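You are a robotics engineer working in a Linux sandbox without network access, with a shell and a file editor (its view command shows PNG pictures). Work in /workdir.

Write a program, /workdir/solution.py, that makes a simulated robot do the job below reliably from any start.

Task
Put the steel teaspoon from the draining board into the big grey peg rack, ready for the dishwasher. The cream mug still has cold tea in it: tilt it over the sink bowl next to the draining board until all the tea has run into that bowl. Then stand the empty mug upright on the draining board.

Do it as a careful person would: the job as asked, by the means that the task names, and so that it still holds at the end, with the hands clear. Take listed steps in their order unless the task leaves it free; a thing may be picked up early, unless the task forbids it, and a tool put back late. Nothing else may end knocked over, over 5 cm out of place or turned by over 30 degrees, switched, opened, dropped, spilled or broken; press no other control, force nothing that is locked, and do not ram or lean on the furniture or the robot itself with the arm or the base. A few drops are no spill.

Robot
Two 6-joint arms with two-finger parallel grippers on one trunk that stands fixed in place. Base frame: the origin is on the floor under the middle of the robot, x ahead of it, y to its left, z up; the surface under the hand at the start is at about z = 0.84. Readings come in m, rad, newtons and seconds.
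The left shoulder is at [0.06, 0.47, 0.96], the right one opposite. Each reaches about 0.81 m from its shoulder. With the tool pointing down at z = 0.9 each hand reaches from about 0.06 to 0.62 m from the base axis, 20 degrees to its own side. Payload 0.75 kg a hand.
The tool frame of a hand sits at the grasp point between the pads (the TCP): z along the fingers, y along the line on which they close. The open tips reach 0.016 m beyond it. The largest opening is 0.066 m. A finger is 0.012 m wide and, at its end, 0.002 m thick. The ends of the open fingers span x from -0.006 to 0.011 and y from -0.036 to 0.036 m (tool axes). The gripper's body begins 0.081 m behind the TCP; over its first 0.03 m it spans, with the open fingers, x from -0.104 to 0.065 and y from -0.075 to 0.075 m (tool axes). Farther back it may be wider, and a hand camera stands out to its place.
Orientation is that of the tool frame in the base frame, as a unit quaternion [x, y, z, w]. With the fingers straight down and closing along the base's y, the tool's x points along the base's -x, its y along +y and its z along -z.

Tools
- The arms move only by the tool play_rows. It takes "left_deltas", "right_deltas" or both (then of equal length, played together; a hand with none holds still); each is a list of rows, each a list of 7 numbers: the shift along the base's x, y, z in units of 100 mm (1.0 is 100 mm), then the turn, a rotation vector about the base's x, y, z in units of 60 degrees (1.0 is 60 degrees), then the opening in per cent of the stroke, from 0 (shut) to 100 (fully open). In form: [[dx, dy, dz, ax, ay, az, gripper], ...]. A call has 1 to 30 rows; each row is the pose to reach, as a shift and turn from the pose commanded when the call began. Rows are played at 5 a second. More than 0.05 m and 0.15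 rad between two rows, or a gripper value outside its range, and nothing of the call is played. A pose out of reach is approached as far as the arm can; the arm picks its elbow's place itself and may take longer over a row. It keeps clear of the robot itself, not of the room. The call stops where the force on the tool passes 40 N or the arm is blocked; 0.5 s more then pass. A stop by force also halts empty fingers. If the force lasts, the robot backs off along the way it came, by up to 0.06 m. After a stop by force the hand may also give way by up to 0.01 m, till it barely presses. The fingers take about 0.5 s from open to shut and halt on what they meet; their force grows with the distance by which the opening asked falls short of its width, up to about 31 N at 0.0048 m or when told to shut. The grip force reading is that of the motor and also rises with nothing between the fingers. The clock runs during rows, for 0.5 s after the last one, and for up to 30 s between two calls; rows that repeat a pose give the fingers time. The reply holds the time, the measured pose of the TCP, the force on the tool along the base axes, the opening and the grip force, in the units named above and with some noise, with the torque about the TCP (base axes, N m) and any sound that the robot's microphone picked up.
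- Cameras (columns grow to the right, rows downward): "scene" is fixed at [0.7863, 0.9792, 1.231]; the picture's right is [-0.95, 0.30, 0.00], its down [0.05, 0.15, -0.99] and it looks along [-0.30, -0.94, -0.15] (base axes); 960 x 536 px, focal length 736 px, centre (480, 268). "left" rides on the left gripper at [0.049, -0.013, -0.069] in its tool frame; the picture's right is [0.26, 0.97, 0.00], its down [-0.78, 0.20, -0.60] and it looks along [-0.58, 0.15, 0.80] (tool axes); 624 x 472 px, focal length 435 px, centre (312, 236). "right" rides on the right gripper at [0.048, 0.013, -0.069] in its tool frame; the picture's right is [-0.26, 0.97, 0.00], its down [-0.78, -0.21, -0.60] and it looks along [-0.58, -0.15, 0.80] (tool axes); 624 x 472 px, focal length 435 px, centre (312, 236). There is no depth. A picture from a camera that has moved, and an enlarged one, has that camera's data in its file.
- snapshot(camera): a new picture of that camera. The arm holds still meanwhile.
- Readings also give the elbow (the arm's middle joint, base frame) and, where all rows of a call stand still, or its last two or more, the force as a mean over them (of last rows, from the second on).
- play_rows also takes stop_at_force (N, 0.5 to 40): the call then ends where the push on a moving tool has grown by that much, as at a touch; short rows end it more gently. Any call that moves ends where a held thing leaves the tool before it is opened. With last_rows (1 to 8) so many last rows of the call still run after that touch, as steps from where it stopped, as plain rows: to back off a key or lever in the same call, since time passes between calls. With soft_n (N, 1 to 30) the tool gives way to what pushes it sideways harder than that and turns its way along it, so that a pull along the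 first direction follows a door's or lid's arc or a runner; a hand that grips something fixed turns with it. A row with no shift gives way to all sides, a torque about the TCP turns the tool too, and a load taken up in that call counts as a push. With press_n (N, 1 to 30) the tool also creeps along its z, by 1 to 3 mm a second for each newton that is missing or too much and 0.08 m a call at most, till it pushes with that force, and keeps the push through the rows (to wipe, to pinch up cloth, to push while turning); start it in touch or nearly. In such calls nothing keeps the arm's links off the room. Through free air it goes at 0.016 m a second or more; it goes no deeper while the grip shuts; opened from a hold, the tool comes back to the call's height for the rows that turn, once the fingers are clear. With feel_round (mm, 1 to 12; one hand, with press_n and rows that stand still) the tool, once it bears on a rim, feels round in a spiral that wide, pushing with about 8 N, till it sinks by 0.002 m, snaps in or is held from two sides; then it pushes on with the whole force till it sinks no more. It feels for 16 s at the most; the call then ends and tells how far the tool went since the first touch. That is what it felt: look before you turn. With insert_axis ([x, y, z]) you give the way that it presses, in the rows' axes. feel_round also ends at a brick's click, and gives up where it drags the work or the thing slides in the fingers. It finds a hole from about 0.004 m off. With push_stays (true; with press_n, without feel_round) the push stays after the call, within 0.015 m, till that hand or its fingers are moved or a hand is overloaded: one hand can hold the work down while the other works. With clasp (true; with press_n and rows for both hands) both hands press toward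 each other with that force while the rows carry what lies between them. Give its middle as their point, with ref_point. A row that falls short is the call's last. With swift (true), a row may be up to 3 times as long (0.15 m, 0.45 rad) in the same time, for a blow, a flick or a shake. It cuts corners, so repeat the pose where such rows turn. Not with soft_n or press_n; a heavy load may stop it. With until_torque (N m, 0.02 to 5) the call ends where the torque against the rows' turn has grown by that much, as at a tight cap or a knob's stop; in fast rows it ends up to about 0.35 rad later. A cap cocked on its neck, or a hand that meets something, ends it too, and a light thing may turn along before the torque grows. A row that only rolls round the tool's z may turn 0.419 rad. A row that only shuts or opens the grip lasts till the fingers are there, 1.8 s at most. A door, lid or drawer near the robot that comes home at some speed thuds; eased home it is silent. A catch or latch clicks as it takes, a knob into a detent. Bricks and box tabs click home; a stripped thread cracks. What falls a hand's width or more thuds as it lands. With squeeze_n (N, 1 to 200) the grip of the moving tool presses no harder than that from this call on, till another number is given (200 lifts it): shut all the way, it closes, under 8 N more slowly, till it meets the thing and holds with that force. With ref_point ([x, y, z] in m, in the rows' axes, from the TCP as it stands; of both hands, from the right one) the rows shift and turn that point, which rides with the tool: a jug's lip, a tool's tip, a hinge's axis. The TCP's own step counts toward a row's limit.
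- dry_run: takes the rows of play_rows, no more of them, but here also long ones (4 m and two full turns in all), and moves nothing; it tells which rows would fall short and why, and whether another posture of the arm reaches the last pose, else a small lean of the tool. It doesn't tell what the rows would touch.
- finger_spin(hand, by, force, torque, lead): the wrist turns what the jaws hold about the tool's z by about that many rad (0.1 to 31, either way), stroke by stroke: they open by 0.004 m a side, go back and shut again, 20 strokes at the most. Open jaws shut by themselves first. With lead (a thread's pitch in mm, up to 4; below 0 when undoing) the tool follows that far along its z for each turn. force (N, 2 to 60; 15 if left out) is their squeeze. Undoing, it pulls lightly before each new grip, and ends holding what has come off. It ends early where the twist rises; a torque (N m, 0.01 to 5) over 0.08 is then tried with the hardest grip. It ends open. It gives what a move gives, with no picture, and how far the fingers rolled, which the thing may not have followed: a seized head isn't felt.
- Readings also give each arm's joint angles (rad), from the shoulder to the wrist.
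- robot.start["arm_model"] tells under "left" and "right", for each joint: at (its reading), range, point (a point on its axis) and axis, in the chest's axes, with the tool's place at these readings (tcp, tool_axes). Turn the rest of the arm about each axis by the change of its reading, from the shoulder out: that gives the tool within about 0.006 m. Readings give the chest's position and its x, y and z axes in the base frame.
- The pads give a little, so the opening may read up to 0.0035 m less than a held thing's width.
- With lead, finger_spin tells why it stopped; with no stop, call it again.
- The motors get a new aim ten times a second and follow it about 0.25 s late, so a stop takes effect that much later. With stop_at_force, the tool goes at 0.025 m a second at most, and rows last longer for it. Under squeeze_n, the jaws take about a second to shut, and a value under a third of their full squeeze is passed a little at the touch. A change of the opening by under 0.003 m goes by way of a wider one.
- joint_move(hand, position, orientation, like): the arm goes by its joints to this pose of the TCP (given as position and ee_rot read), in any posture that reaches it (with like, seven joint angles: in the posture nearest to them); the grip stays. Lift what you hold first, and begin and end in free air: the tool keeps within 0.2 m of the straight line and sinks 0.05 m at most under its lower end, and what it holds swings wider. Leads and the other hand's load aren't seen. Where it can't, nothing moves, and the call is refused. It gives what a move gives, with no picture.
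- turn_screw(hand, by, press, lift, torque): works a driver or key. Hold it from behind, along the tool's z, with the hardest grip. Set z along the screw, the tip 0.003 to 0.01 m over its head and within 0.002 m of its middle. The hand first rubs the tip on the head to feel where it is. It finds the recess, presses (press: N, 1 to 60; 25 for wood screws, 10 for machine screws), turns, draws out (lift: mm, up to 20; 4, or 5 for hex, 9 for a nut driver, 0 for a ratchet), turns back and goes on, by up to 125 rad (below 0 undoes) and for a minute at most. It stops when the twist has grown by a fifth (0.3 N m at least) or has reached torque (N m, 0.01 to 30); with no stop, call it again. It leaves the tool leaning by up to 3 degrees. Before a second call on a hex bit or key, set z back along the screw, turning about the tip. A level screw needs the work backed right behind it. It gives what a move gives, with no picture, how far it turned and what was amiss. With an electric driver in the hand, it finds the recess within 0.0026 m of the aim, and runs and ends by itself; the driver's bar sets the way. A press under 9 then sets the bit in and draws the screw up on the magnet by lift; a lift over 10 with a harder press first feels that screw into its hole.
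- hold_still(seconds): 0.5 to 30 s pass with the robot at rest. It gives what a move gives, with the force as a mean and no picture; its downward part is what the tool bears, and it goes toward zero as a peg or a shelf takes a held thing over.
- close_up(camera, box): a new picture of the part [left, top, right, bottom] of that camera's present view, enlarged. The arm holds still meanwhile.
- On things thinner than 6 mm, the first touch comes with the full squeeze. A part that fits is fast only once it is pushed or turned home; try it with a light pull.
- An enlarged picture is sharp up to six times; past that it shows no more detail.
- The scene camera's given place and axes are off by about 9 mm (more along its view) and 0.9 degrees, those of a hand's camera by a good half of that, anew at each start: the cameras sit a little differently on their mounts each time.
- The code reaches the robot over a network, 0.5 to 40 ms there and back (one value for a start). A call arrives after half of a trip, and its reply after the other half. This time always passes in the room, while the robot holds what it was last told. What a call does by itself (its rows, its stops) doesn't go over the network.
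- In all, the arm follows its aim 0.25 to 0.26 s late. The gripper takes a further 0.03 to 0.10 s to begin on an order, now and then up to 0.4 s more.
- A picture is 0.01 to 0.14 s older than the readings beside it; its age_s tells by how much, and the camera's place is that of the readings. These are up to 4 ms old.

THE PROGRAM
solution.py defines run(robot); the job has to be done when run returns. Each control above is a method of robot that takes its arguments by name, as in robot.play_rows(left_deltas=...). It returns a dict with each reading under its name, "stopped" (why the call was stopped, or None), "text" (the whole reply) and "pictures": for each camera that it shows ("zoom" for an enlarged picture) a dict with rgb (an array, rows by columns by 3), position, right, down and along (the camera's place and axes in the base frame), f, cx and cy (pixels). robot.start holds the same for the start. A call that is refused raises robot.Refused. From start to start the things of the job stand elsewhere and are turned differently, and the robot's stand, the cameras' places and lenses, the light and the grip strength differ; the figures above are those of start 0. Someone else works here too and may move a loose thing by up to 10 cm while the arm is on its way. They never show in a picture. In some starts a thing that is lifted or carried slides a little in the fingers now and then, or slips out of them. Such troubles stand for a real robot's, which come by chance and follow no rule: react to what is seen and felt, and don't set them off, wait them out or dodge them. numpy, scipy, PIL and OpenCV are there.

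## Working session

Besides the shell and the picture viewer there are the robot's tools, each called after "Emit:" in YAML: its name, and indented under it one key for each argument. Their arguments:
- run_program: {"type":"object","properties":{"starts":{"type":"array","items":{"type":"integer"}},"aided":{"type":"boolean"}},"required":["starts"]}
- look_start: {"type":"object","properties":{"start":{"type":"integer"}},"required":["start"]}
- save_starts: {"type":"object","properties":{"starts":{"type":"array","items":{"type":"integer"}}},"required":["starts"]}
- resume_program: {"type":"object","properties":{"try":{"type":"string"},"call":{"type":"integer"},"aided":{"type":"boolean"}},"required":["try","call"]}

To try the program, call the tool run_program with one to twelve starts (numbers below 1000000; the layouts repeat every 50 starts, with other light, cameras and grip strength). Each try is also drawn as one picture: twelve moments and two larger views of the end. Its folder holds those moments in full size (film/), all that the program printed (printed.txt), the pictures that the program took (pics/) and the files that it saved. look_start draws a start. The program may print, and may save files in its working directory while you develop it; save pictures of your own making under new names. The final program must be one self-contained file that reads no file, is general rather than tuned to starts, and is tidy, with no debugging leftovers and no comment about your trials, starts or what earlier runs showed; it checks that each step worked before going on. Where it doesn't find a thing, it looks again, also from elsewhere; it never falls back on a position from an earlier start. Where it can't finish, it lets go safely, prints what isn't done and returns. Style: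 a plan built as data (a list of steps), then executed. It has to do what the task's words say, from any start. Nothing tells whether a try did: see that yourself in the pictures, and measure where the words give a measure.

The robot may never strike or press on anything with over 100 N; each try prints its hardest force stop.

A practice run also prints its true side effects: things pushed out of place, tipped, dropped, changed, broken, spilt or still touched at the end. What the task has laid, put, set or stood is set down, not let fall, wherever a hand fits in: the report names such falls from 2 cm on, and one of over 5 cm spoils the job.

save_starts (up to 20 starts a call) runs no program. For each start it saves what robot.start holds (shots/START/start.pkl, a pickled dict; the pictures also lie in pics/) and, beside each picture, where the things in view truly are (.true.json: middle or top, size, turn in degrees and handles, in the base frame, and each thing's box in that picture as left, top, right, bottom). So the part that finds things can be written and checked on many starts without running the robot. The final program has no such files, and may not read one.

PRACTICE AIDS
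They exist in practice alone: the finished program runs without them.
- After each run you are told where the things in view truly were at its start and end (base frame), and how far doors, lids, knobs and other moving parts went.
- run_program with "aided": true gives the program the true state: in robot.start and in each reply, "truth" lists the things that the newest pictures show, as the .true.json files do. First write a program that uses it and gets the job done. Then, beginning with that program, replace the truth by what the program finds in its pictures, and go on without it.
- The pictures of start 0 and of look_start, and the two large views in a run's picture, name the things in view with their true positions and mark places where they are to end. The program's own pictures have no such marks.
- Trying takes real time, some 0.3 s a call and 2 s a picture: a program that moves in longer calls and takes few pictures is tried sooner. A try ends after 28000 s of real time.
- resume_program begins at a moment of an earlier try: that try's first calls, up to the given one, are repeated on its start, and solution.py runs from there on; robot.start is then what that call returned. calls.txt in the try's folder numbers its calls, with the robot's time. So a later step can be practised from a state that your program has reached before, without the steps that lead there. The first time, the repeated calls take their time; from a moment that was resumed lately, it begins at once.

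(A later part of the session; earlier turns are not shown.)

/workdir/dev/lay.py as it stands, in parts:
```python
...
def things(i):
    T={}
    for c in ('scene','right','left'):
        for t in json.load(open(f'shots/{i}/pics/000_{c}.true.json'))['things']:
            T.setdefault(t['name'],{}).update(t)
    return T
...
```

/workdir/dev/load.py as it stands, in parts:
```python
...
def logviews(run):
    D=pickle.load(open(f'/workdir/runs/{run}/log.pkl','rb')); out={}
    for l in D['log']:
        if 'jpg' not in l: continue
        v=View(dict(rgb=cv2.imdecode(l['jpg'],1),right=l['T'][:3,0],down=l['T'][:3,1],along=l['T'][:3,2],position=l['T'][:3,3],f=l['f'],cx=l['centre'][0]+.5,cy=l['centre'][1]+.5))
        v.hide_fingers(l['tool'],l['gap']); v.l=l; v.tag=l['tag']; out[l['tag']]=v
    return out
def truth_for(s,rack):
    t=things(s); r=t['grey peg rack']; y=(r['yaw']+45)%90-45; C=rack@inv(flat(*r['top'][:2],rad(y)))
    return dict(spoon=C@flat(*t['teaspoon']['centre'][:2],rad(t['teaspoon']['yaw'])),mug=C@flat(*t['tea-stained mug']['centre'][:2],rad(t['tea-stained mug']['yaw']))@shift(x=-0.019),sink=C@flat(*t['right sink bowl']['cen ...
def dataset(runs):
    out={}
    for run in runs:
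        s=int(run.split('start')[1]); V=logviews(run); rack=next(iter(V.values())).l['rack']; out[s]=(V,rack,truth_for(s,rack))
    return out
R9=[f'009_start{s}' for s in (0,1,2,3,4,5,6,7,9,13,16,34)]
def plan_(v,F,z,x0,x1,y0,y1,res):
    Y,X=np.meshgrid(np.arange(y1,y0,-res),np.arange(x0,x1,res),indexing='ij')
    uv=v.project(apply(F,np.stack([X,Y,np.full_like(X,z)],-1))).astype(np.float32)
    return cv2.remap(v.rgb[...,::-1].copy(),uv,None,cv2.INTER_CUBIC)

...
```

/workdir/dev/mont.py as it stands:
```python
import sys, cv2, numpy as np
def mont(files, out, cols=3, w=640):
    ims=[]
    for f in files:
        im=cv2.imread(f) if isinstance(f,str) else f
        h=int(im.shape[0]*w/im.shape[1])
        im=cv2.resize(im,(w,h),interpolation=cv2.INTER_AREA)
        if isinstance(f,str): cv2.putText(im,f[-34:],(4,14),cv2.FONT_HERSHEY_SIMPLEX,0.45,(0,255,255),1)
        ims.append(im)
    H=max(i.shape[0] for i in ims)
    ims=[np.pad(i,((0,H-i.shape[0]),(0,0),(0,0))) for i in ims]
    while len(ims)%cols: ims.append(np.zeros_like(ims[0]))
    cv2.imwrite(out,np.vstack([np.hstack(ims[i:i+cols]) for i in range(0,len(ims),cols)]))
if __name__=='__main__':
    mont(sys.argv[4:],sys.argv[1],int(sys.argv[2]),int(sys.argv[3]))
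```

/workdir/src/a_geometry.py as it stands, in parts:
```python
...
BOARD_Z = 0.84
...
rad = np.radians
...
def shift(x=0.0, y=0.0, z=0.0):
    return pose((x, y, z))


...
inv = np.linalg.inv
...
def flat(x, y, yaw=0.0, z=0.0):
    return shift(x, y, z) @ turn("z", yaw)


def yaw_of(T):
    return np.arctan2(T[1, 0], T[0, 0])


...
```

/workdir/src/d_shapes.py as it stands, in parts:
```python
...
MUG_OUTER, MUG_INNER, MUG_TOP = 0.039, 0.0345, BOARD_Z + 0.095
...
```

```bash
cd /workdir; cat dev/load.py dev/common_exp.py dev/e5.py dev/e6.py dev/t20.py dev/build.sh
```

```text
import glob, pickle, sys, json, time
exec(''.join(open(f).read() for f in sorted(glob.glob('/workdir/src/[a-y]_*.py'))))
sys.path.insert(0,'/workdir/dev'); from mont import mont; from lay import things
np.set_printoptions(suppress=True, linewidth=200)
def views(run, cam='right'):
    D=pickle.load(open(f'/workdir/runs/{run}/log.pkl','rb')); last=D['start']; out=[]
    for l in [D['start']]+D['log']:
        if 'right_position' in l: last=l
        if cam in l.get('pictures',{}):
            out.append(mkview(l,last,cam))
    return D['start'],out
def mkview(l,last,cam='right'):
    c=View(l['pictures'][cam]); c.q=np.array(last['right_joint angles'])[[0,1,3,4,5,6]]
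    c.tool=pose(last['right_position'],Rotation.from_quat(last['right_ee_rot']).as_matrix()); c.tag=l.get('tag','start'); c.truth=l.get('truth'); c.gap=last['right_finger_gap']; c.reading=last
    return c
def picviews(run):
    s=int(run.split('start')[1]); R=type('R',(),dict(start=pickle.load(open(f'/workdir/shots/{s}/start.pkl','rb')))); h=offline_hand(s); out=[]
    for f in sorted(glob.glob(f'/workdir/runs/{run}/pics/*right.png'))[1:]:
        j=json.load(open(f[:-3]+'json')); j=j.get('camera',j) if isinstance(j.get('camera'),dict) else j
        j['rgb']=cv2.imread(f)[...,::-1]; v=View(j); v.tool=v.given@inv(h.lens); v.hide_fingers(v.tool,0.066); v.tag=f[-13:-10]; v.q=h.arm.inverse(v.tool); out.append(v)
    return h,out
def logviews(run):
    D=pickle.load(open(f'/workdir/runs/{run}/log.pkl','rb')); out={}
    for l in D['log']:
        if 'jpg' not in l: continue
        v=View(dict(rgb=cv2.imdecode(l['jpg'],1),right=l['T'][:3,0],down=l['T'][:3,1],along=l['T'][:3,2],position=l['T'][:3,3],f=l['f'],cx=l['centre'][0]+.5,cy=l['centre'][1]+.5))
        v.hide_fingers(l['tool'],l['gap']); v.l=l; v.tag=l['tag']; out[l['tag']]=v
    return out
def truth_for(s,rack):
    t=things(s); r=t['grey peg rack']; y=(r['yaw']+45)%90-45; C=rack@inv(flat(*r['top'][:2],rad(y)))
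    return dict(spoon=C@flat(*t['teaspoon']['centre'][:2],rad(t['teaspoon']['yaw'])),mug=C@flat(*t['tea-stained mug']['centre'][:2],rad(t['tea-stained mug']['yaw']))@shift(x=-0.019),sink=C@flat(*t['right sink bowl']['centre'][:2]))
def dataset(runs):
    out={}
    for run in runs:
        s=int(run.split('start')[1]); V=logviews(run); rack=next(iter(V.values())).l['rack']; out[s]=(V,rack,truth_for(s,rack))
    return out
R9=[f'009_start{s}' for s in (0,1,2,3,4,5,6,7,9,13,16,34)]
def plan_(v,F,z,x0,x1,y0,y1,res):
    Y,X=np.meshgrid(np.arange(y1,y0,-res),np.arange(x0,x1,res),indexing='ij')
    uv=v.project(apply(F,np.stack([X,Y,np.full_like(X,z)],-1))).astype(np.float32)
    return cv2.remap(v.rgb[...,::-1].copy(),uv,None,cv2.INTER_CUBIC)

def offline_hand(s):
    def refuse(**k): raise KeyError
    from types import SimpleNamespace as NS
    return Hand(NS(start=pickle.load(open(f'/workdir/shots/{s}/start.pkl','rb')),Refused=KeyError,joint_move=refuse))
import pickle, time
np.set_printoptions(suppress=True, linewidth=200)
LOG = []
class Spy:
    """Dev wrapper: keeps the newest truth."""
    def __init__(s, robot):
        s.r, s.start, s.Refused, s.truth = robot, robot.start, robot.Refused, {}
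        s.take(robot.start)
    def take(s, rep):
        tr = rep.get('truth')
        if tr:
            for t in (tr['things'] if isinstance(tr, dict) else tr): s.truth.setdefault(t['name'], {}).update(t)
        return rep
    def __getattr__(s, name):
        f = getattr(s.r, name)
        return lambda **kw: s.take(f(**kw))
def to_cal(spy, hand, rack):
    r = spy.truth['grey peg rack']
    return rack @ inv(flat(*r['top'][:2], rad((r['yaw'] + 45) % 90 - 45)))
def true_things(spy, C):
    s, m = spy.truth['teaspoon'], spy.truth['tea-stained mug']
    return dict(spoon=C @ flat(*s['centre'][:2], rad(s['yaw'])), mug=C @ flat(*m['centre'][:2], rad(m['yaw'])) @ shift(x=-0.019),
                sink=C @ flat(*spy.truth['right sink bowl']['centre'][:2]) @ shift(-0.256, -0.26), C=C)
def keep(view, hand, tag, **more):
    LOG.append(dict(tag=tag, jpg=cv2.imencode('.png', view.rgb)[1], T=view.T, given=view.given, f=view.f, centre=view.centre, tool=hand.tool, gap=hand.gap, joints=hand.joints, **more))
    return view

from types import SimpleNamespace as NS
def tell(spy, hand, C, tag, name, box=None):
    """scene + hand picture, and the thing's true pose in the tool's frame"""
    v = hand.look(); spy.truth.get(name, {}).pop('fresh', None)
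    r = spy.snapshot(camera='scene'); tr = r['truth']; tr = tr['things'] if isinstance(tr, dict) else tr
    t = spy.truth[name]; c = apply(C, t['centre'])
    keep(v, hand, tag, truth=dict(t), C=C)
    p = r['pictures']['scene']; uv = View(p).project(hand.tool[:3, 3]); u, w = int(np.clip(uv[0], 120, 840)), int(np.clip(uv[1], 90, 446))
    spy.close_up(camera='scene', box=[u - 120, w - 90, u + 120, w + 90])
    print(tag, 't', hand.reply['time'], 'gap', hand.gap, 'in tool', (apply(inv(hand.tool), c) * 1000).round(0), 'at', c.round(3), 'yaw', t.get('yaw'), 'tilt', t.get('tilt'), t.get('foot_top_z'), 'miss', (difference(hand.tool, hand.target) * [57, 57, 57, 1e3, 1e3, 1e3]).round(1), 'F', hand.reply['right_contact_force'], [k for k in t if k not in ('name','centre','size','yaw','tilt','foot_top_z','handles','box')])

def truly(spy, C, name='tea-stained mug'):
    spy.snapshot(camera='scene'); t = spy.truth[name]
    return C @ flat(*t['centre'][:2], rad(t['yaw'])) @ shift(x=-0.019), apply(C, t['centre']), t
def run(robot):
    spy = Spy(robot); hand = Hand(spy); ref = []
    def say(tag, name, reset=False):
        _, c, t = truly(spy, C, name); p = apply(inv(hand.tool), c) * 1000
        if reset: ref[:] = [p]
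        print(tag, ','.join(f'{x:.0f}' for x in p - ref[0]).replace('-0', '0'), f"z{1000 * c[2] - 840:.0f} t{t['tilt']} g{hand.gap * 1000:.1f} F{np.linalg.norm(hand.reply['right_contact_force']):.0f}", end=' | ')
    try:
        park_left_hand(spy)
        rack = calibrate(hand)
        C = to_cal(spy, hand, rack); sc = NS(rack=rack, **true_things(spy, C))
        S, M = 'teaspoon', 'tea-stained mug'
        T = spoon_grasp(hand, sc)
        hand.swing(lifted(T, HOVER + 0.02)); hand.grip(SPOON_OPENING, 2)
        hand.slide(lifted(T, 0.015)); hand.settle(lifted(T, 0.015)); zs = []
        for d in (0.004, 0.001, -0.002, -0.005, -0.008):
            hand.slide(lifted(T, d), 0.003); zs.append(f"{1000 * (hand.tool[2, 3] - T[2, 3]):.1f}/{hand.reply['right_contact_force'][2]:.0f}")
        print(*zs); say('low', S, True)
        hand.grip(0, 6); say('shut', S); keep(hand.look(), hand, 'spoon shut')
        held = inv(hand.tool) @ sc.spoon
        hand.slide(lifted(T, 0.03), 0.008); say('up3', S)
        hand.slide(lifted(T, HOVER + 0.02)); say('up', S); keep(hand.look(), hand, 'spoon up', held=held)
        R = spoon_release(hand, sc, held, 0.016)
        hand.swing(lifted(R, 0.11)); hand.settle(lifted(R, 0.075)); say('over', S); keep(hand.look(), hand, 'spoon over', held=held)
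        hand.slide(lifted(R, 0.02), 0.008); hand.settle(lifted(R, 0.02))
        hand.slide(R, 0.003); say('in', S)
        hand.grip(0.016, 4)
        hand.slide(lifted(R, 0.14), 0.008); hand.grip(STROKE, 2)
        v = hand.look_at(apply(R @ held, (0, 0, 0.846)), 0.25, (0, 0)); keep(v, hand, 'racked', spoon=R @ held, rack=rack, truth=dict(spy.truth[S]), C=C)
        print('racked', spy.truth[S]['foot_top_z'], spy.truth[S]['tilt'])
    except Trouble as e:
        print('TROUBLE', e, hand.arm.bend(hand.joints).round(2)); hand.grip(0.016, 2); hand.slide(lifted(hand.target, 0.12))
    for attempt in range(2):
      try:
        spy.snapshot(camera='scene'); sc = NS(rack=rack, **true_things(spy, C))
        pinch = next(p for c, k, p in mug_pinches(hand, sc) if k[0] == 25); T = sc.mug @ pinch.tool; car = Carrier(hand, sc, pinch)
        up = MUG_TOP + 0.025 - (T @ inv(TIPS))[2, 3]
        hand.swing(lifted(T, up)); hand.grip(pinch.opening, 2); hand.settle(lifted(T, up - 0.015))
        hand.slide(T, 0.005); hand.settle(T); print('bend', hand.arm.bend(hand.joints).round(2), end=' '); say('down', M, True)
        hand.grip(0, 7); say('shut', M)
        a = car.upright(sc.mug, 0.035); b = np.r_[apply(sc.sink, (0.09, -0.06, 0))[:2], a[2:]]
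        hand.slide(car.tool(a), 0.005); say('up', M)
        for k in range(3):
            hand.follow(car.path(a, b)); say('b', M); hand.follow(car.path(b, a)); say('a', M)
        hand.slide(T, 0.004); hand.grip(pinch.opening, 4); hand.slide(lifted(T, up)); break
      except Trouble as e:
        print('TROUBLE', e, hand.arm.bend(hand.joints).round(2)); hand.grip(0.024, 2); hand.slide(lifted(hand.target, 0.06))
    pickle.dump(dict(log=LOG), open('log.pkl', 'wb'))
def run(robot):
    spy = Spy(robot); hand = Hand(spy); ref = []; M = 'tea-stained mug'
    def say(tag, name=M, reset=False):
        _, c, t = truly(spy, C, name); p = apply(inv(hand.tool), c) * 1000
        if reset: ref[:] = [p]
        print(tag, ','.join(f'{x:.0f}' for x in p - ref[0]).replace('-0', '0'), f"z{1000 * c[2] - 840:.0f} t{t['tilt']} g{hand.gap * 1000:.1f} F{np.linalg.norm(hand.reply['right_contact_force']):.0f}", end=' | ')
    try:
        park_left_hand(spy)
        rack = calibrate(hand)
        C = to_cal(spy, hand, rack); sc = NS(rack=rack, **true_things(spy, C))
        car, way, a, b = pouring_grasp(hand, sc); T = sc.mug @ car.pinch.tool
        hand.swing(lifted(T, MUG_HOVER + 0.02)); hand.grip(MUG_OPENING, 2); hand.settle(lifted(T, 0.045)); keep(hand.look(), hand, 'hover', mug=sc.mug)
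        hand.slide(T, 0.005); hand.settle(T); say('down', M, True)
        hand.grip(0, 6); say('shut'); keep(hand.look(), hand, 'shut', held=inv(car.pinch.tool))
        hand.slide(way[0], 0.005); hand.settle(way[0]); say('up')
        hand.follow(way, 4); say('50')
        poses = car.path(a, b, (1, 1, 1, 1, rad(1.7)))
        for j in range(1, len(poses), 3):
            hand.follow(poses[j:j + 3], 4); v = keep(hand.look(), hand, f'pour{j}', held=inv(car.pinch.tool))
            p = spy.start['pictures']['scene']; u, w = View(p).project(a[:3]).astype(int); u, w = int(np.clip(u, 100, 860)), int(np.clip(w, 75, 461))
            spy.close_up(camera='scene', box=[u - 100, w - 75, u + 100, w + 75]); t = spy.truth[M]
            print(t['tilt'], f"F{np.linalg.norm(hand.reply['right_contact_force']):.0f}", hand.reply['text'].split('\n')[-1][:60] if 'ound' in hand.reply['text'] else '', end=' ')
        hand.wait(10); say('115')
        hand.follow(car.path(b, a), 4); say('b50'); _, way = car.to_board(a)
        hand.follow(way, 4); hand.settle(way[-1]); say('over'); keep(hand.look(), hand, 'over', held=inv(car.pinch.tool))
        print(hand.touch_down(lifted(way[-1], -CARRY_HEIGHT - 0.015)), end=' '); say('set')
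        hand.grip(MUG_OPENING, 5)
        hand.slide(lifted(hand.target, MUG_HOVER + 0.01), 0.008); hand.grip(STROKE, 2); say('end')
        v = hand.look_at(apply(C, spy.truth[M]['centre']), 0.25, (0, 0)); keep(v, hand, 'empty', C=C, truth=dict(spy.truth[M]), rack=rack)
    except Trouble as e:
        print('TROUBLE', e, hand.arm.bend(hand.joints).round(2))
    pickle.dump(dict(log=LOG), open('log.pkl', 'wb'))
exec(open('dev/load.py').read())
from types import SimpleNamespace as NS
for s in map(int,sys.argv[1:]) if sys.argv[1:] else range(40):
    R=type('R',(),dict(start=pickle.load(open(f'/workdir/shots/{s}/start.pkl','rb')))); h=offline_hand(s); h.offsets=rad([0,0,0,*np.random.RandomState(s).randn(3)*2.5])
    r=things(s)['grey peg rack']; rack=flat(*r['top'][:2],rad((r['yaw']+45)%90-45)); t=truth_for(s,rack); sc=NS(rack=rack,spoon=t['spoon'],mug=t['mug'],sink=t['sink']@shift(-0.256,-0.26))
    t0=time.time(); mb=lambda P: min(map(h.bend,P)); print(s,end=' ')
    try:
        T=spoon_grasp(h,sc); L=inv(sc.spoon)@T; print(f'sp tilt {np.degrees(np.arcsin(L[2,1])):.0f} x {(L@inv(TIPS))[0,3]:.3f}',end=' ')
        P=mug_pinches(h,sc,range(0,16,5))
        if not P or h.bend(lifted(sc.mug@P[0][2].tool,CARRY_HEIGHT))<0.8:
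            c,w=fetching_grasp(h,sc); sc.mug=lifted(w[-1],-CARRY_HEIGHT)@inv(c.pinch.tool); print(f'FETCH lean {c.pinch.lean} b {mb(w):.2f} n{len(w)} to {(inv(sc.sink)@sc.mug)[:2,3].round(3)}',end=' ')
        c,w,a,b=pouring_grasp(h,sc); _,back=c.to_board(a); m=back[-1]@inv(c.pinch.tool)
    except Trouble as e: print(e); continue
    print(f"| lean {c.pinch.lean} b {h.bend(w[0]):.2f} way {mb(w):.2f} n{len(w)} pour {mb(c.path(a,b)):.2f} in {apply(inv(sc.sink),a[:3])[0]:.3f} z {b[2]:.2f} hd {np.degrees(a[3]):.0f} s{c.pinch.side} back {mb(back):.2f} {(inv(sc.sink)@m)[:2,3].round(3)} {time.time()-t0:.0f}s")
#!/bin/bash
cd /workdir; cat src/[a-y]_*.py dev/common_exp.py dev/$1.py > solution.py; python3 -m py_compile solution.py
```

```bash
cd /workdir; python3 dev/mont.py dev/m1.png 4 400 runs/024_start13/pics/*zoom.png; python3 dev/mont.py dev/m2.png 4 400 runs/024_start13/pics/0{34,44,47,50,53,57,60,63,66,69,73,76,79,82,94}_right.png runs/024_start13/pics/113_right.png; cat runs/024_start13/printed.txt
```

```text
down 0,0,0 z47 t0 g23.6 F7 | shut -1,-2,0 z47 t0 g3.8 F8 | up -1,-1,0 z70 t1 g3.8 F3 | 50 -3,-1,-1 z91 t50 g3.8 F6 | 54 F29  59 F29  65 F28  70 F27  75 F9  80 F4  85 F5  90 F3  95 F5  100 F6  105 F17  109 F18  114 F18  115 -2,0,-2 z144 t115 g3.8 F16 | b50 -2,-1,-1 z93 t51 g3.8 F26 | over -2,-2,1 z70 t1 g3.8 F2 | True set -1,-2,-1 z48 t0 g3.8 F9 | end 12,-2,68 z47 t0 g65.7 F10 | 
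```

View /workdir/dev/m1.png

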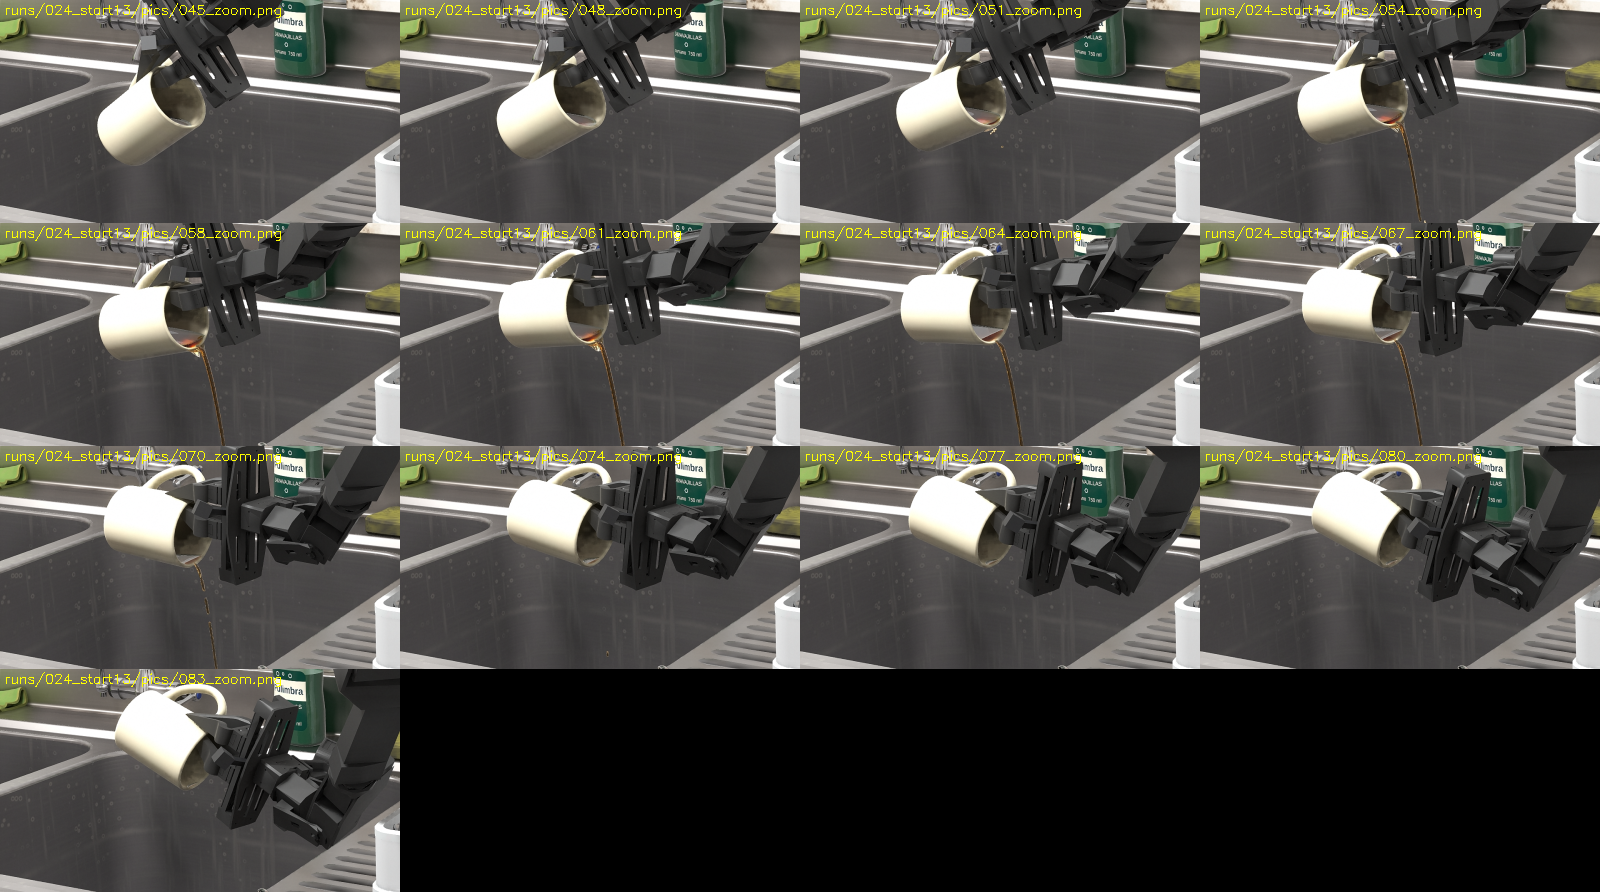

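View /workdir/dev/m2.png

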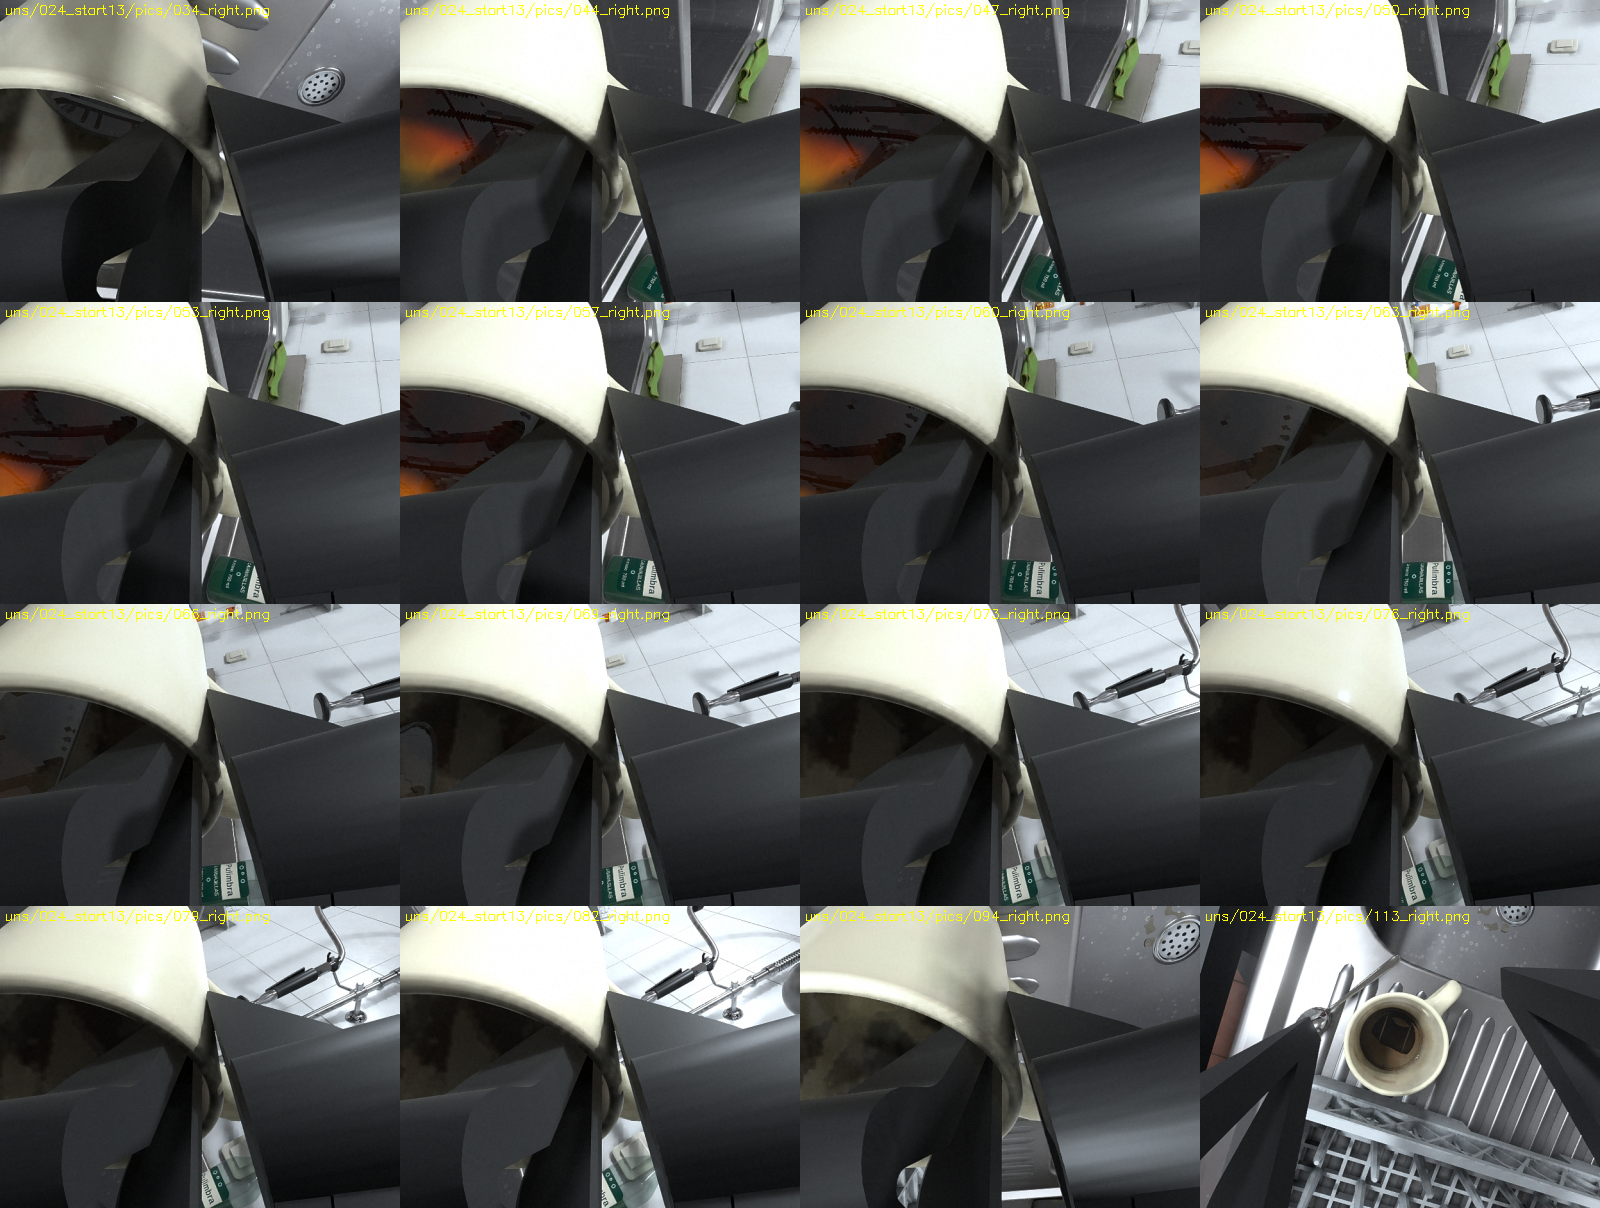

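```bash
cd /workdir; cat > dev/t27.py <<'E'
exec(open('dev/load.py').read())
D=dataset(R9); ims=[]
for s,(V,rack,t) in D.items():
    ims.append(plan_(V['M2'],t['mug'],MUG_TOP,-0.05,0.05,-0.05,0.05,0.0003))
V=logviews('024_start13'); v=V['empty']; tr=v.l['truth']; m=v.l['C']@flat(*tr['centre'][:2],rad(tr['yaw']))@shift(x=-0.019)
ims.append(plan_(v,m,MUG_TOP,-0.05,0.05,-0.05,0.05,0.0003)); print(tr)
while len(ims)%5: ims.append(ims[0]*0)
cv2.imwrite('dev/m1.png',np.vstack([np.hstack(ims[k:k+5]) for k in range(0,len(ims),5)]))
print(things(13)['tea-stained mug'])
print(json.load(open('shots/13/pics/000_scene.true.json')) if 0 else '')
E
python3 dev/t27.py; ls shots/13 shots/13/pics
```

```text
{'name': 'tea-stained mug', 'centre': [0.394, -0.138, 0.887], 'size': [0.116, 0.078, 0.095], 'yaw': 62.0, 'tilt': 0, 'foot_top_z': [0.84, 0.935], 'handles': [[0.419, -0.09, 0.895]]}
{'name': 'tea-stained mug', 'centre': [0.465, -0.135, 0.887], 'size': [0.116, 0.078, 0.095], 'yaw': 90.0, 'tilt': 0, 'foot_top_z': [0.84, 0.935], 'handles': [[0.465, -0.082, 0.895]], 'box': [420, 308, 488, 380]}

shots/13:
pics
start.pkl

shots/13/pics:
000_left.json
000_left.png
000_left.true.json
000_right.json
000_right.png
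000_right.true.json
000_scene.json
000_scene.png
000_scene.true.json
```

View /workdir/dev/m1.png

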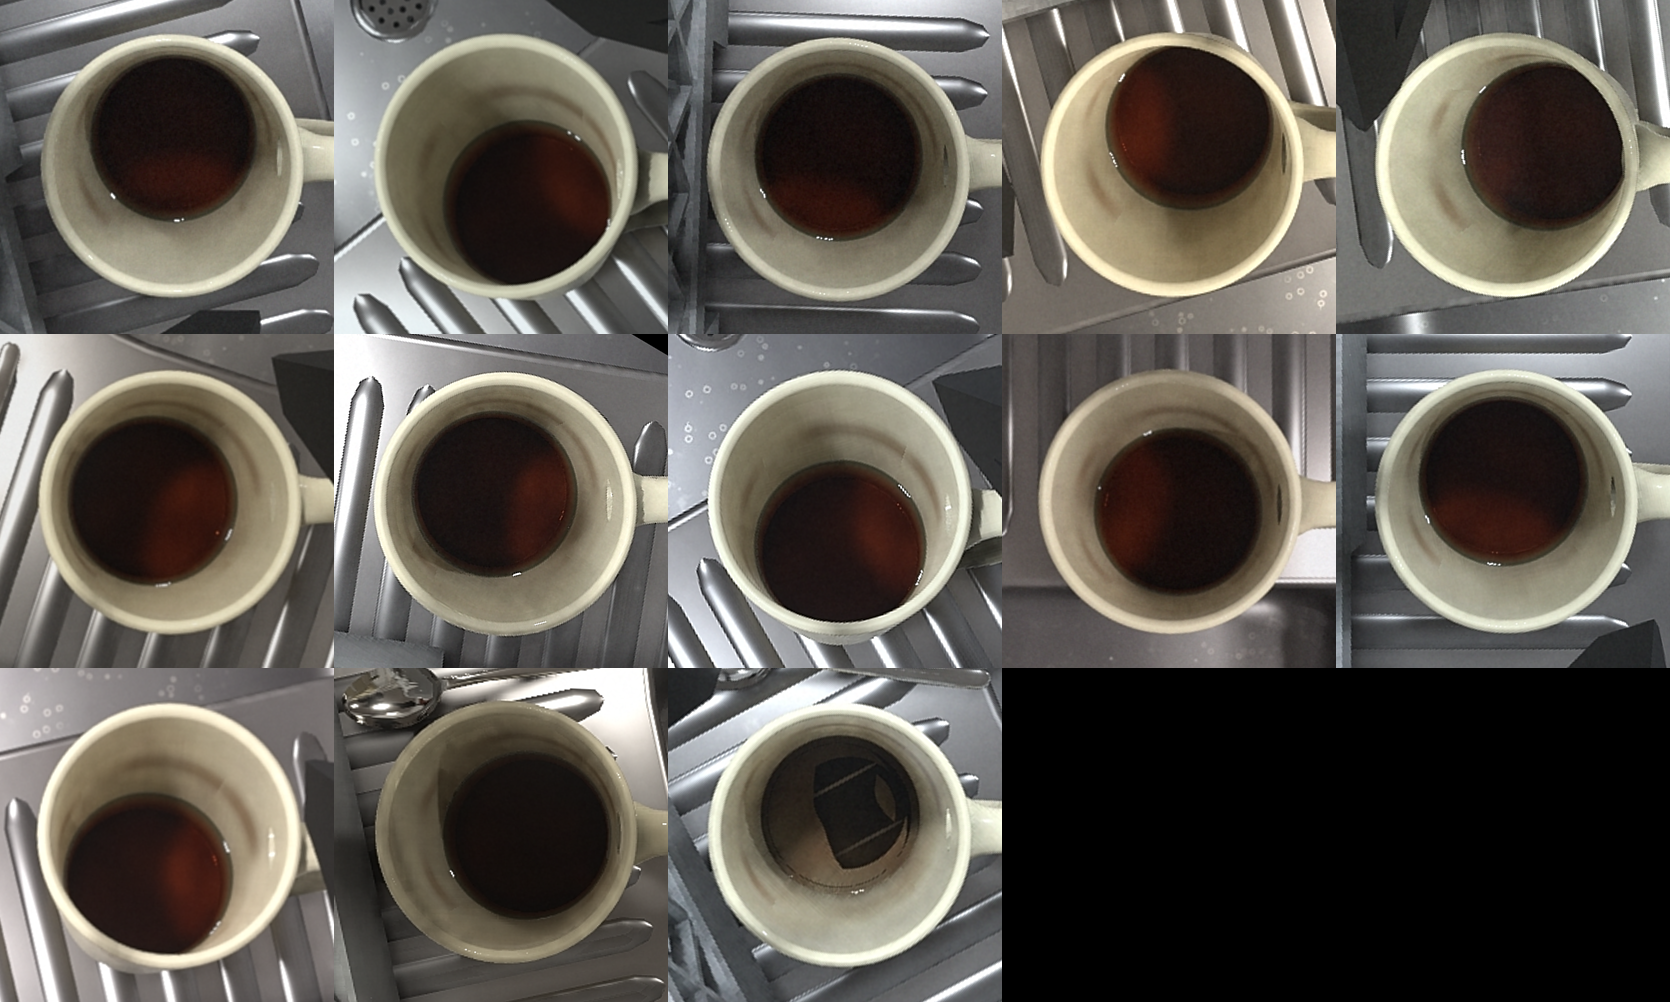

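```bash
cd /workdir; python3 - <<'E'
import cv2, numpy as np
a=cv2.imread('runs/024_start13/pics/113_right.png')[110:310,210:410]
a=cv2.resize(a,None,fx=4,fy=4,interpolation=cv2.INTER_CUBIC)
b=(255*(a/255.)**0.5).astype(np.uint8)
cv2.imwrite('dev/m1.png',np.hstack([a,b]))
E
ls runs/024_start13/film; tail -30 runs/024_start13/calls.txt | cut -c1-150
```

```text
00_0s.png
01_17s.png
02_34s.png
03_47s.png
04_52s.png
05_58s.png
06_74s.png
07_80s.png
08_91s.png
09_98s.png
10_105s.png
11_109s.png
71 76.7 s close_up
72 77.8 s play_rows
73 77.8 s snapshot
74 77.8 s close_up
75 80.3 s play_rows
76 80.3 s snapshot
77 84.5 s play_rows
78 84.5 s snapshot
79 89.1 s play_rows
80 90.6 s play_rows
81 92.1 s play_rows
82 92.1 s snapshot
83 92.2 s snapshot
84 92.9 s play_rows
85 93.6 s play_rows
86 94.3 s play_rows
87 95.0 s play_rows
88 95.7 s play_rows
89 96.4 s play_rows
90 97.1 s play_rows
91 97.8 s play_rows
92 98.5 s play_rows
93 99.2 s play_rows
94 99.2 s snapshot
95 101.8 s play_rows
96 104.1 s play_rows
97 105.2 s play_rows
98 105.2 s snapshot
99 109.0 s play_rows
100 109.0 s snapshot
```

View /workdir/dev/m1.png

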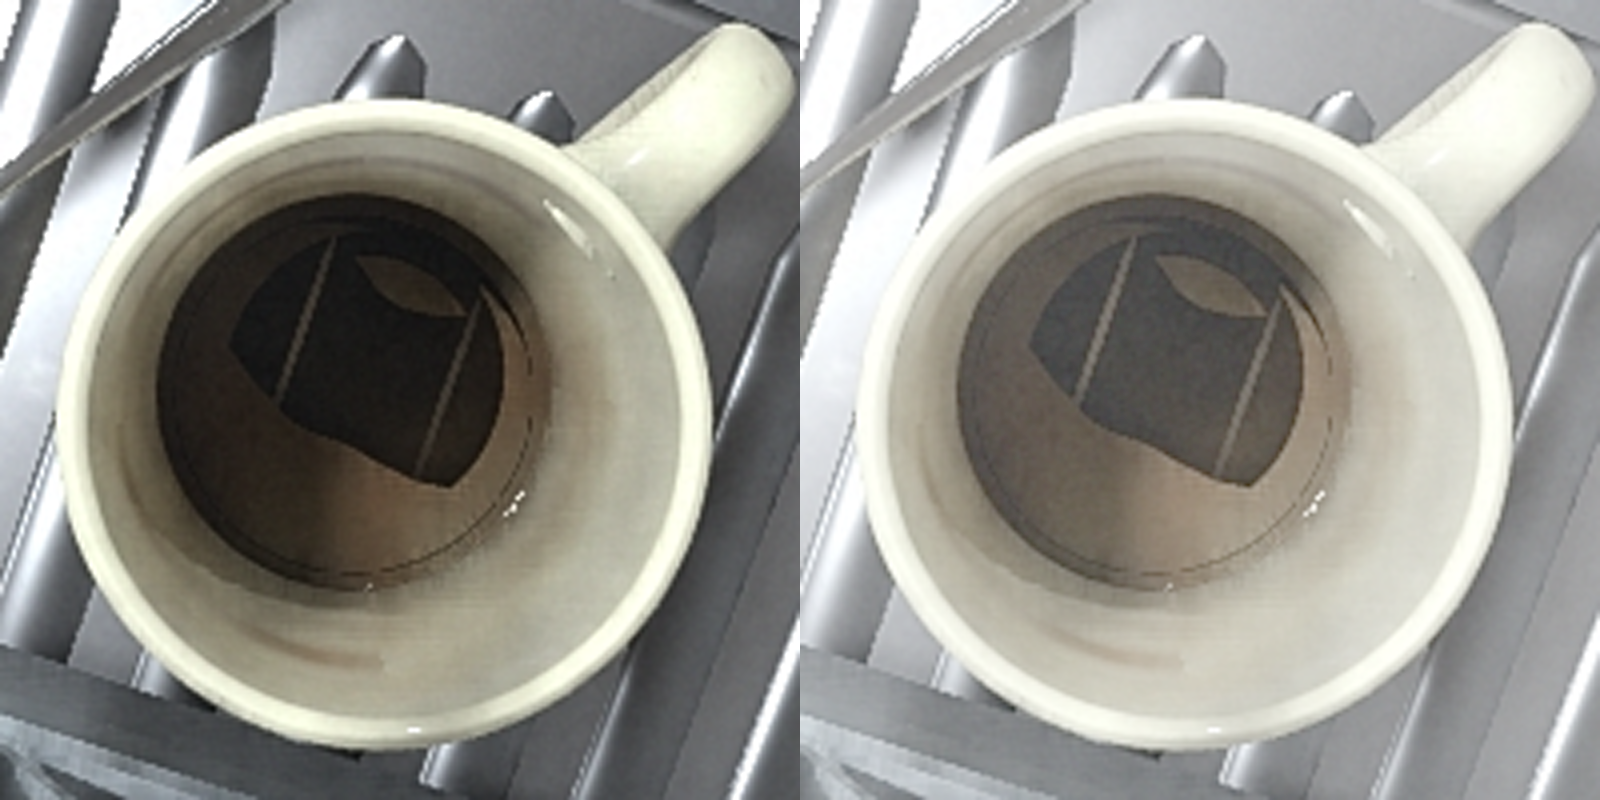

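```bash
cd /workdir; cat > dev/t28.py <<'E'
exec(open('dev/load.py').read())
D=dataset(R9); ims=[]
tag=sys.argv[1]
for s,(V,rack,t) in D.items():
    F=t['sink']@shift(-0.256,-0.26)
    im=plan_(V[tag],F,BOARD_Z+0.003,-0.05,0.35,-0.2,0.1,0.001)
    cv2.putText(im,str(s),(5,20),0,0.6,(0,255,255),2); ims.append(im[:300,:400])
cv2.imwrite('dev/m1.png',np.vstack([np.hstack(ims[k:k+4]) for k in range(0,len(ims),4)]))
E
python3 dev/t28.py B; cp dev/m1.png dev/m2.png; python3 dev/t28.py C
python3 - <<'E'
exec(open('/workdir/dev/load.py').read())
for s in range(40):
    r=things(s)['grey peg rack']; rack=flat(*r['top'][:2],rad((r['yaw']+45)%90-45)); t=truth_for(s,rack); F=t['sink']@shift(-0.256,-0.26)
    f=lambda T:f"{T[0,3]:.3f},{T[1,3]:.3f},{np.degrees(yaw_of(T)):.0f}"
    print(s,'corner',f(inv(F)@rack@shift(-.25,.25)),'spoon',f(inv(F)@t['spoon']),'mug',f(inv(F)@t['mug']),end=' | ' if s%2==0 else '\n')
E
```

```text
0 corner 0.026,-0.145,0 spoon 0.039,-0.056,5 mug 0.216,-0.073,75 | 1 corner -0.032,-0.145,0 spoon 0.007,-0.055,73 mug 0.217,-0.046,-39
2 corner 0.008,-0.145,0 spoon 0.032,-0.061,-68 mug 0.243,-0.092,92 | 3 corner 0.031,-0.145,0 spoon 0.038,-0.111,2 mug 0.212,-0.083,164
4 corner 0.022,-0.145,0 spoon 0.014,-0.055,-55 mug 0.260,-0.070,172 | 5 corner -0.014,-0.162,0 spoon 0.022,-0.088,-90 mug 0.101,-0.068,18
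6 corner 0.026,-0.145,0 spoon 0.050,-0.057,77 mug 0.223,-0.067,9 | 7 corner 0.033,-0.145,0 spoon 0.047,-0.029,-18 mug 0.212,-0.054,-30
8 corner -0.014,-0.145,0 spoon 0.022,-0.069,-90 mug 0.216,-0.067,48 | 9 corner 0.013,-0.145,0 spoon 0.049,-0.069,-90 mug 0.156,-0.032,-180
10 corner 0.000,-0.145,0 spoon 0.036,-0.069,-90 mug 0.223,-0.045,-89 | 11 corner 0.032,-0.145,0 spoon 0.008,-0.061,74 mug 0.179,-0.083,-172
12 corner 0.033,-0.145,0 spoon 0.038,-0.053,12 mug 0.168,-0.037,-81 | 13 corner 0.009,-0.145,0 spoon 0.029,-0.056,-123 mug 0.167,-0.083,90
14 corner 0.012,-0.145,0 spoon 0.008,-0.057,71 mug 0.214,-0.053,-152 | 15 corner 0.018,-0.159,0 spoon 0.047,-0.059,106 mug 0.203,-0.074,-28
16 corner 0.036,-0.145,0 spoon 0.048,-0.033,-176 mug 0.203,-0.078,-13 | 17 corner 0.006,-0.145,0 spoon 0.041,-0.080,172 mug 0.206,-0.091,0
18 corner 0.033,-0.145,0 spoon 0.062,-0.059,103 mug 0.265,-0.083,178 | 19 corner 0.032,-0.145,0 spoon 0.032,-0.044,146 mug 0.244,-0.075,-14
20 corner 0.013,-0.145,0 spoon 0.049,-0.069,-90 mug 0.189,-0.082,19 | 21 corner 0.017,-0.145,0 spoon 0.053,-0.069,-90 mug 0.215,-0.054,-160
22 corner 0.015,-0.145,0 spoon 0.066,-0.063,-15 mug 0.221,-0.036,-77 | 23 corner 0.021,-0.145,0 spoon 0.057,-0.069,-90 mug 0.138,-0.081,88
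24 corner -0.014,-0.130,0 spoon 0.022,-0.054,-90 mug 0.148,-0.044,-172 | 25 corner 0.005,-0.145,0 spoon 0.047,-0.059,90 mug 0.156,-0.050,-83
26 corner -0.014,-0.163,0 spoon 0.022,-0.087,-90 mug 0.153,-0.057,-51 | 27 corner 0.004,-0.145,0 spoon 0.040,-0.069,-90 mug 0.200,-0.070,57
28 corner 0.021,-0.144,-1 spoon 0.036,-0.059,-97 mug 0.176,-0.050,173 | 29 corner 0.032,-0.145,0 spoon 0.068,-0.069,-90 mug 0.247,-0.046,-171
30 corner 0.012,-0.132,-1 spoon 0.035,-0.035,25 mug 0.179,-0.062,17 | 31 corner 0.029,-0.145,0 spoon 0.042,-0.080,-162 mug 0.240,-0.055,154
32 corner 0.036,-0.145,0 spoon 0.041,-0.097,176 mug 0.187,-0.035,-8 | 33 corner -0.014,-0.154,0 spoon 0.022,-0.078,-90 mug 0.155,-0.070,-25
34 corner 0.021,-0.145,0 spoon 0.057,-0.069,-90 mug 0.132,-0.069,78 | 35 corner 0.030,-0.145,0 spoon 0.035,-0.060,-121 mug 0.208,-0.041,-48
36 corner -0.005,-0.145,0 spoon 0.031,-0.069,-90 mug 0.178,-0.079,108 | 37 corner 0.014,-0.145,0 spoon 0.065,-0.055,-88 mug 0.151,-0.043,-91
38 corner 0.017,-0.145,0 spoon 0.053,-0.069,-90 mug 0.132,-0.041,-98 | 39 corner 0.006,-0.145,0 spoon 0.042,-0.069,-90 mug 0.128,-0.057,-6
```

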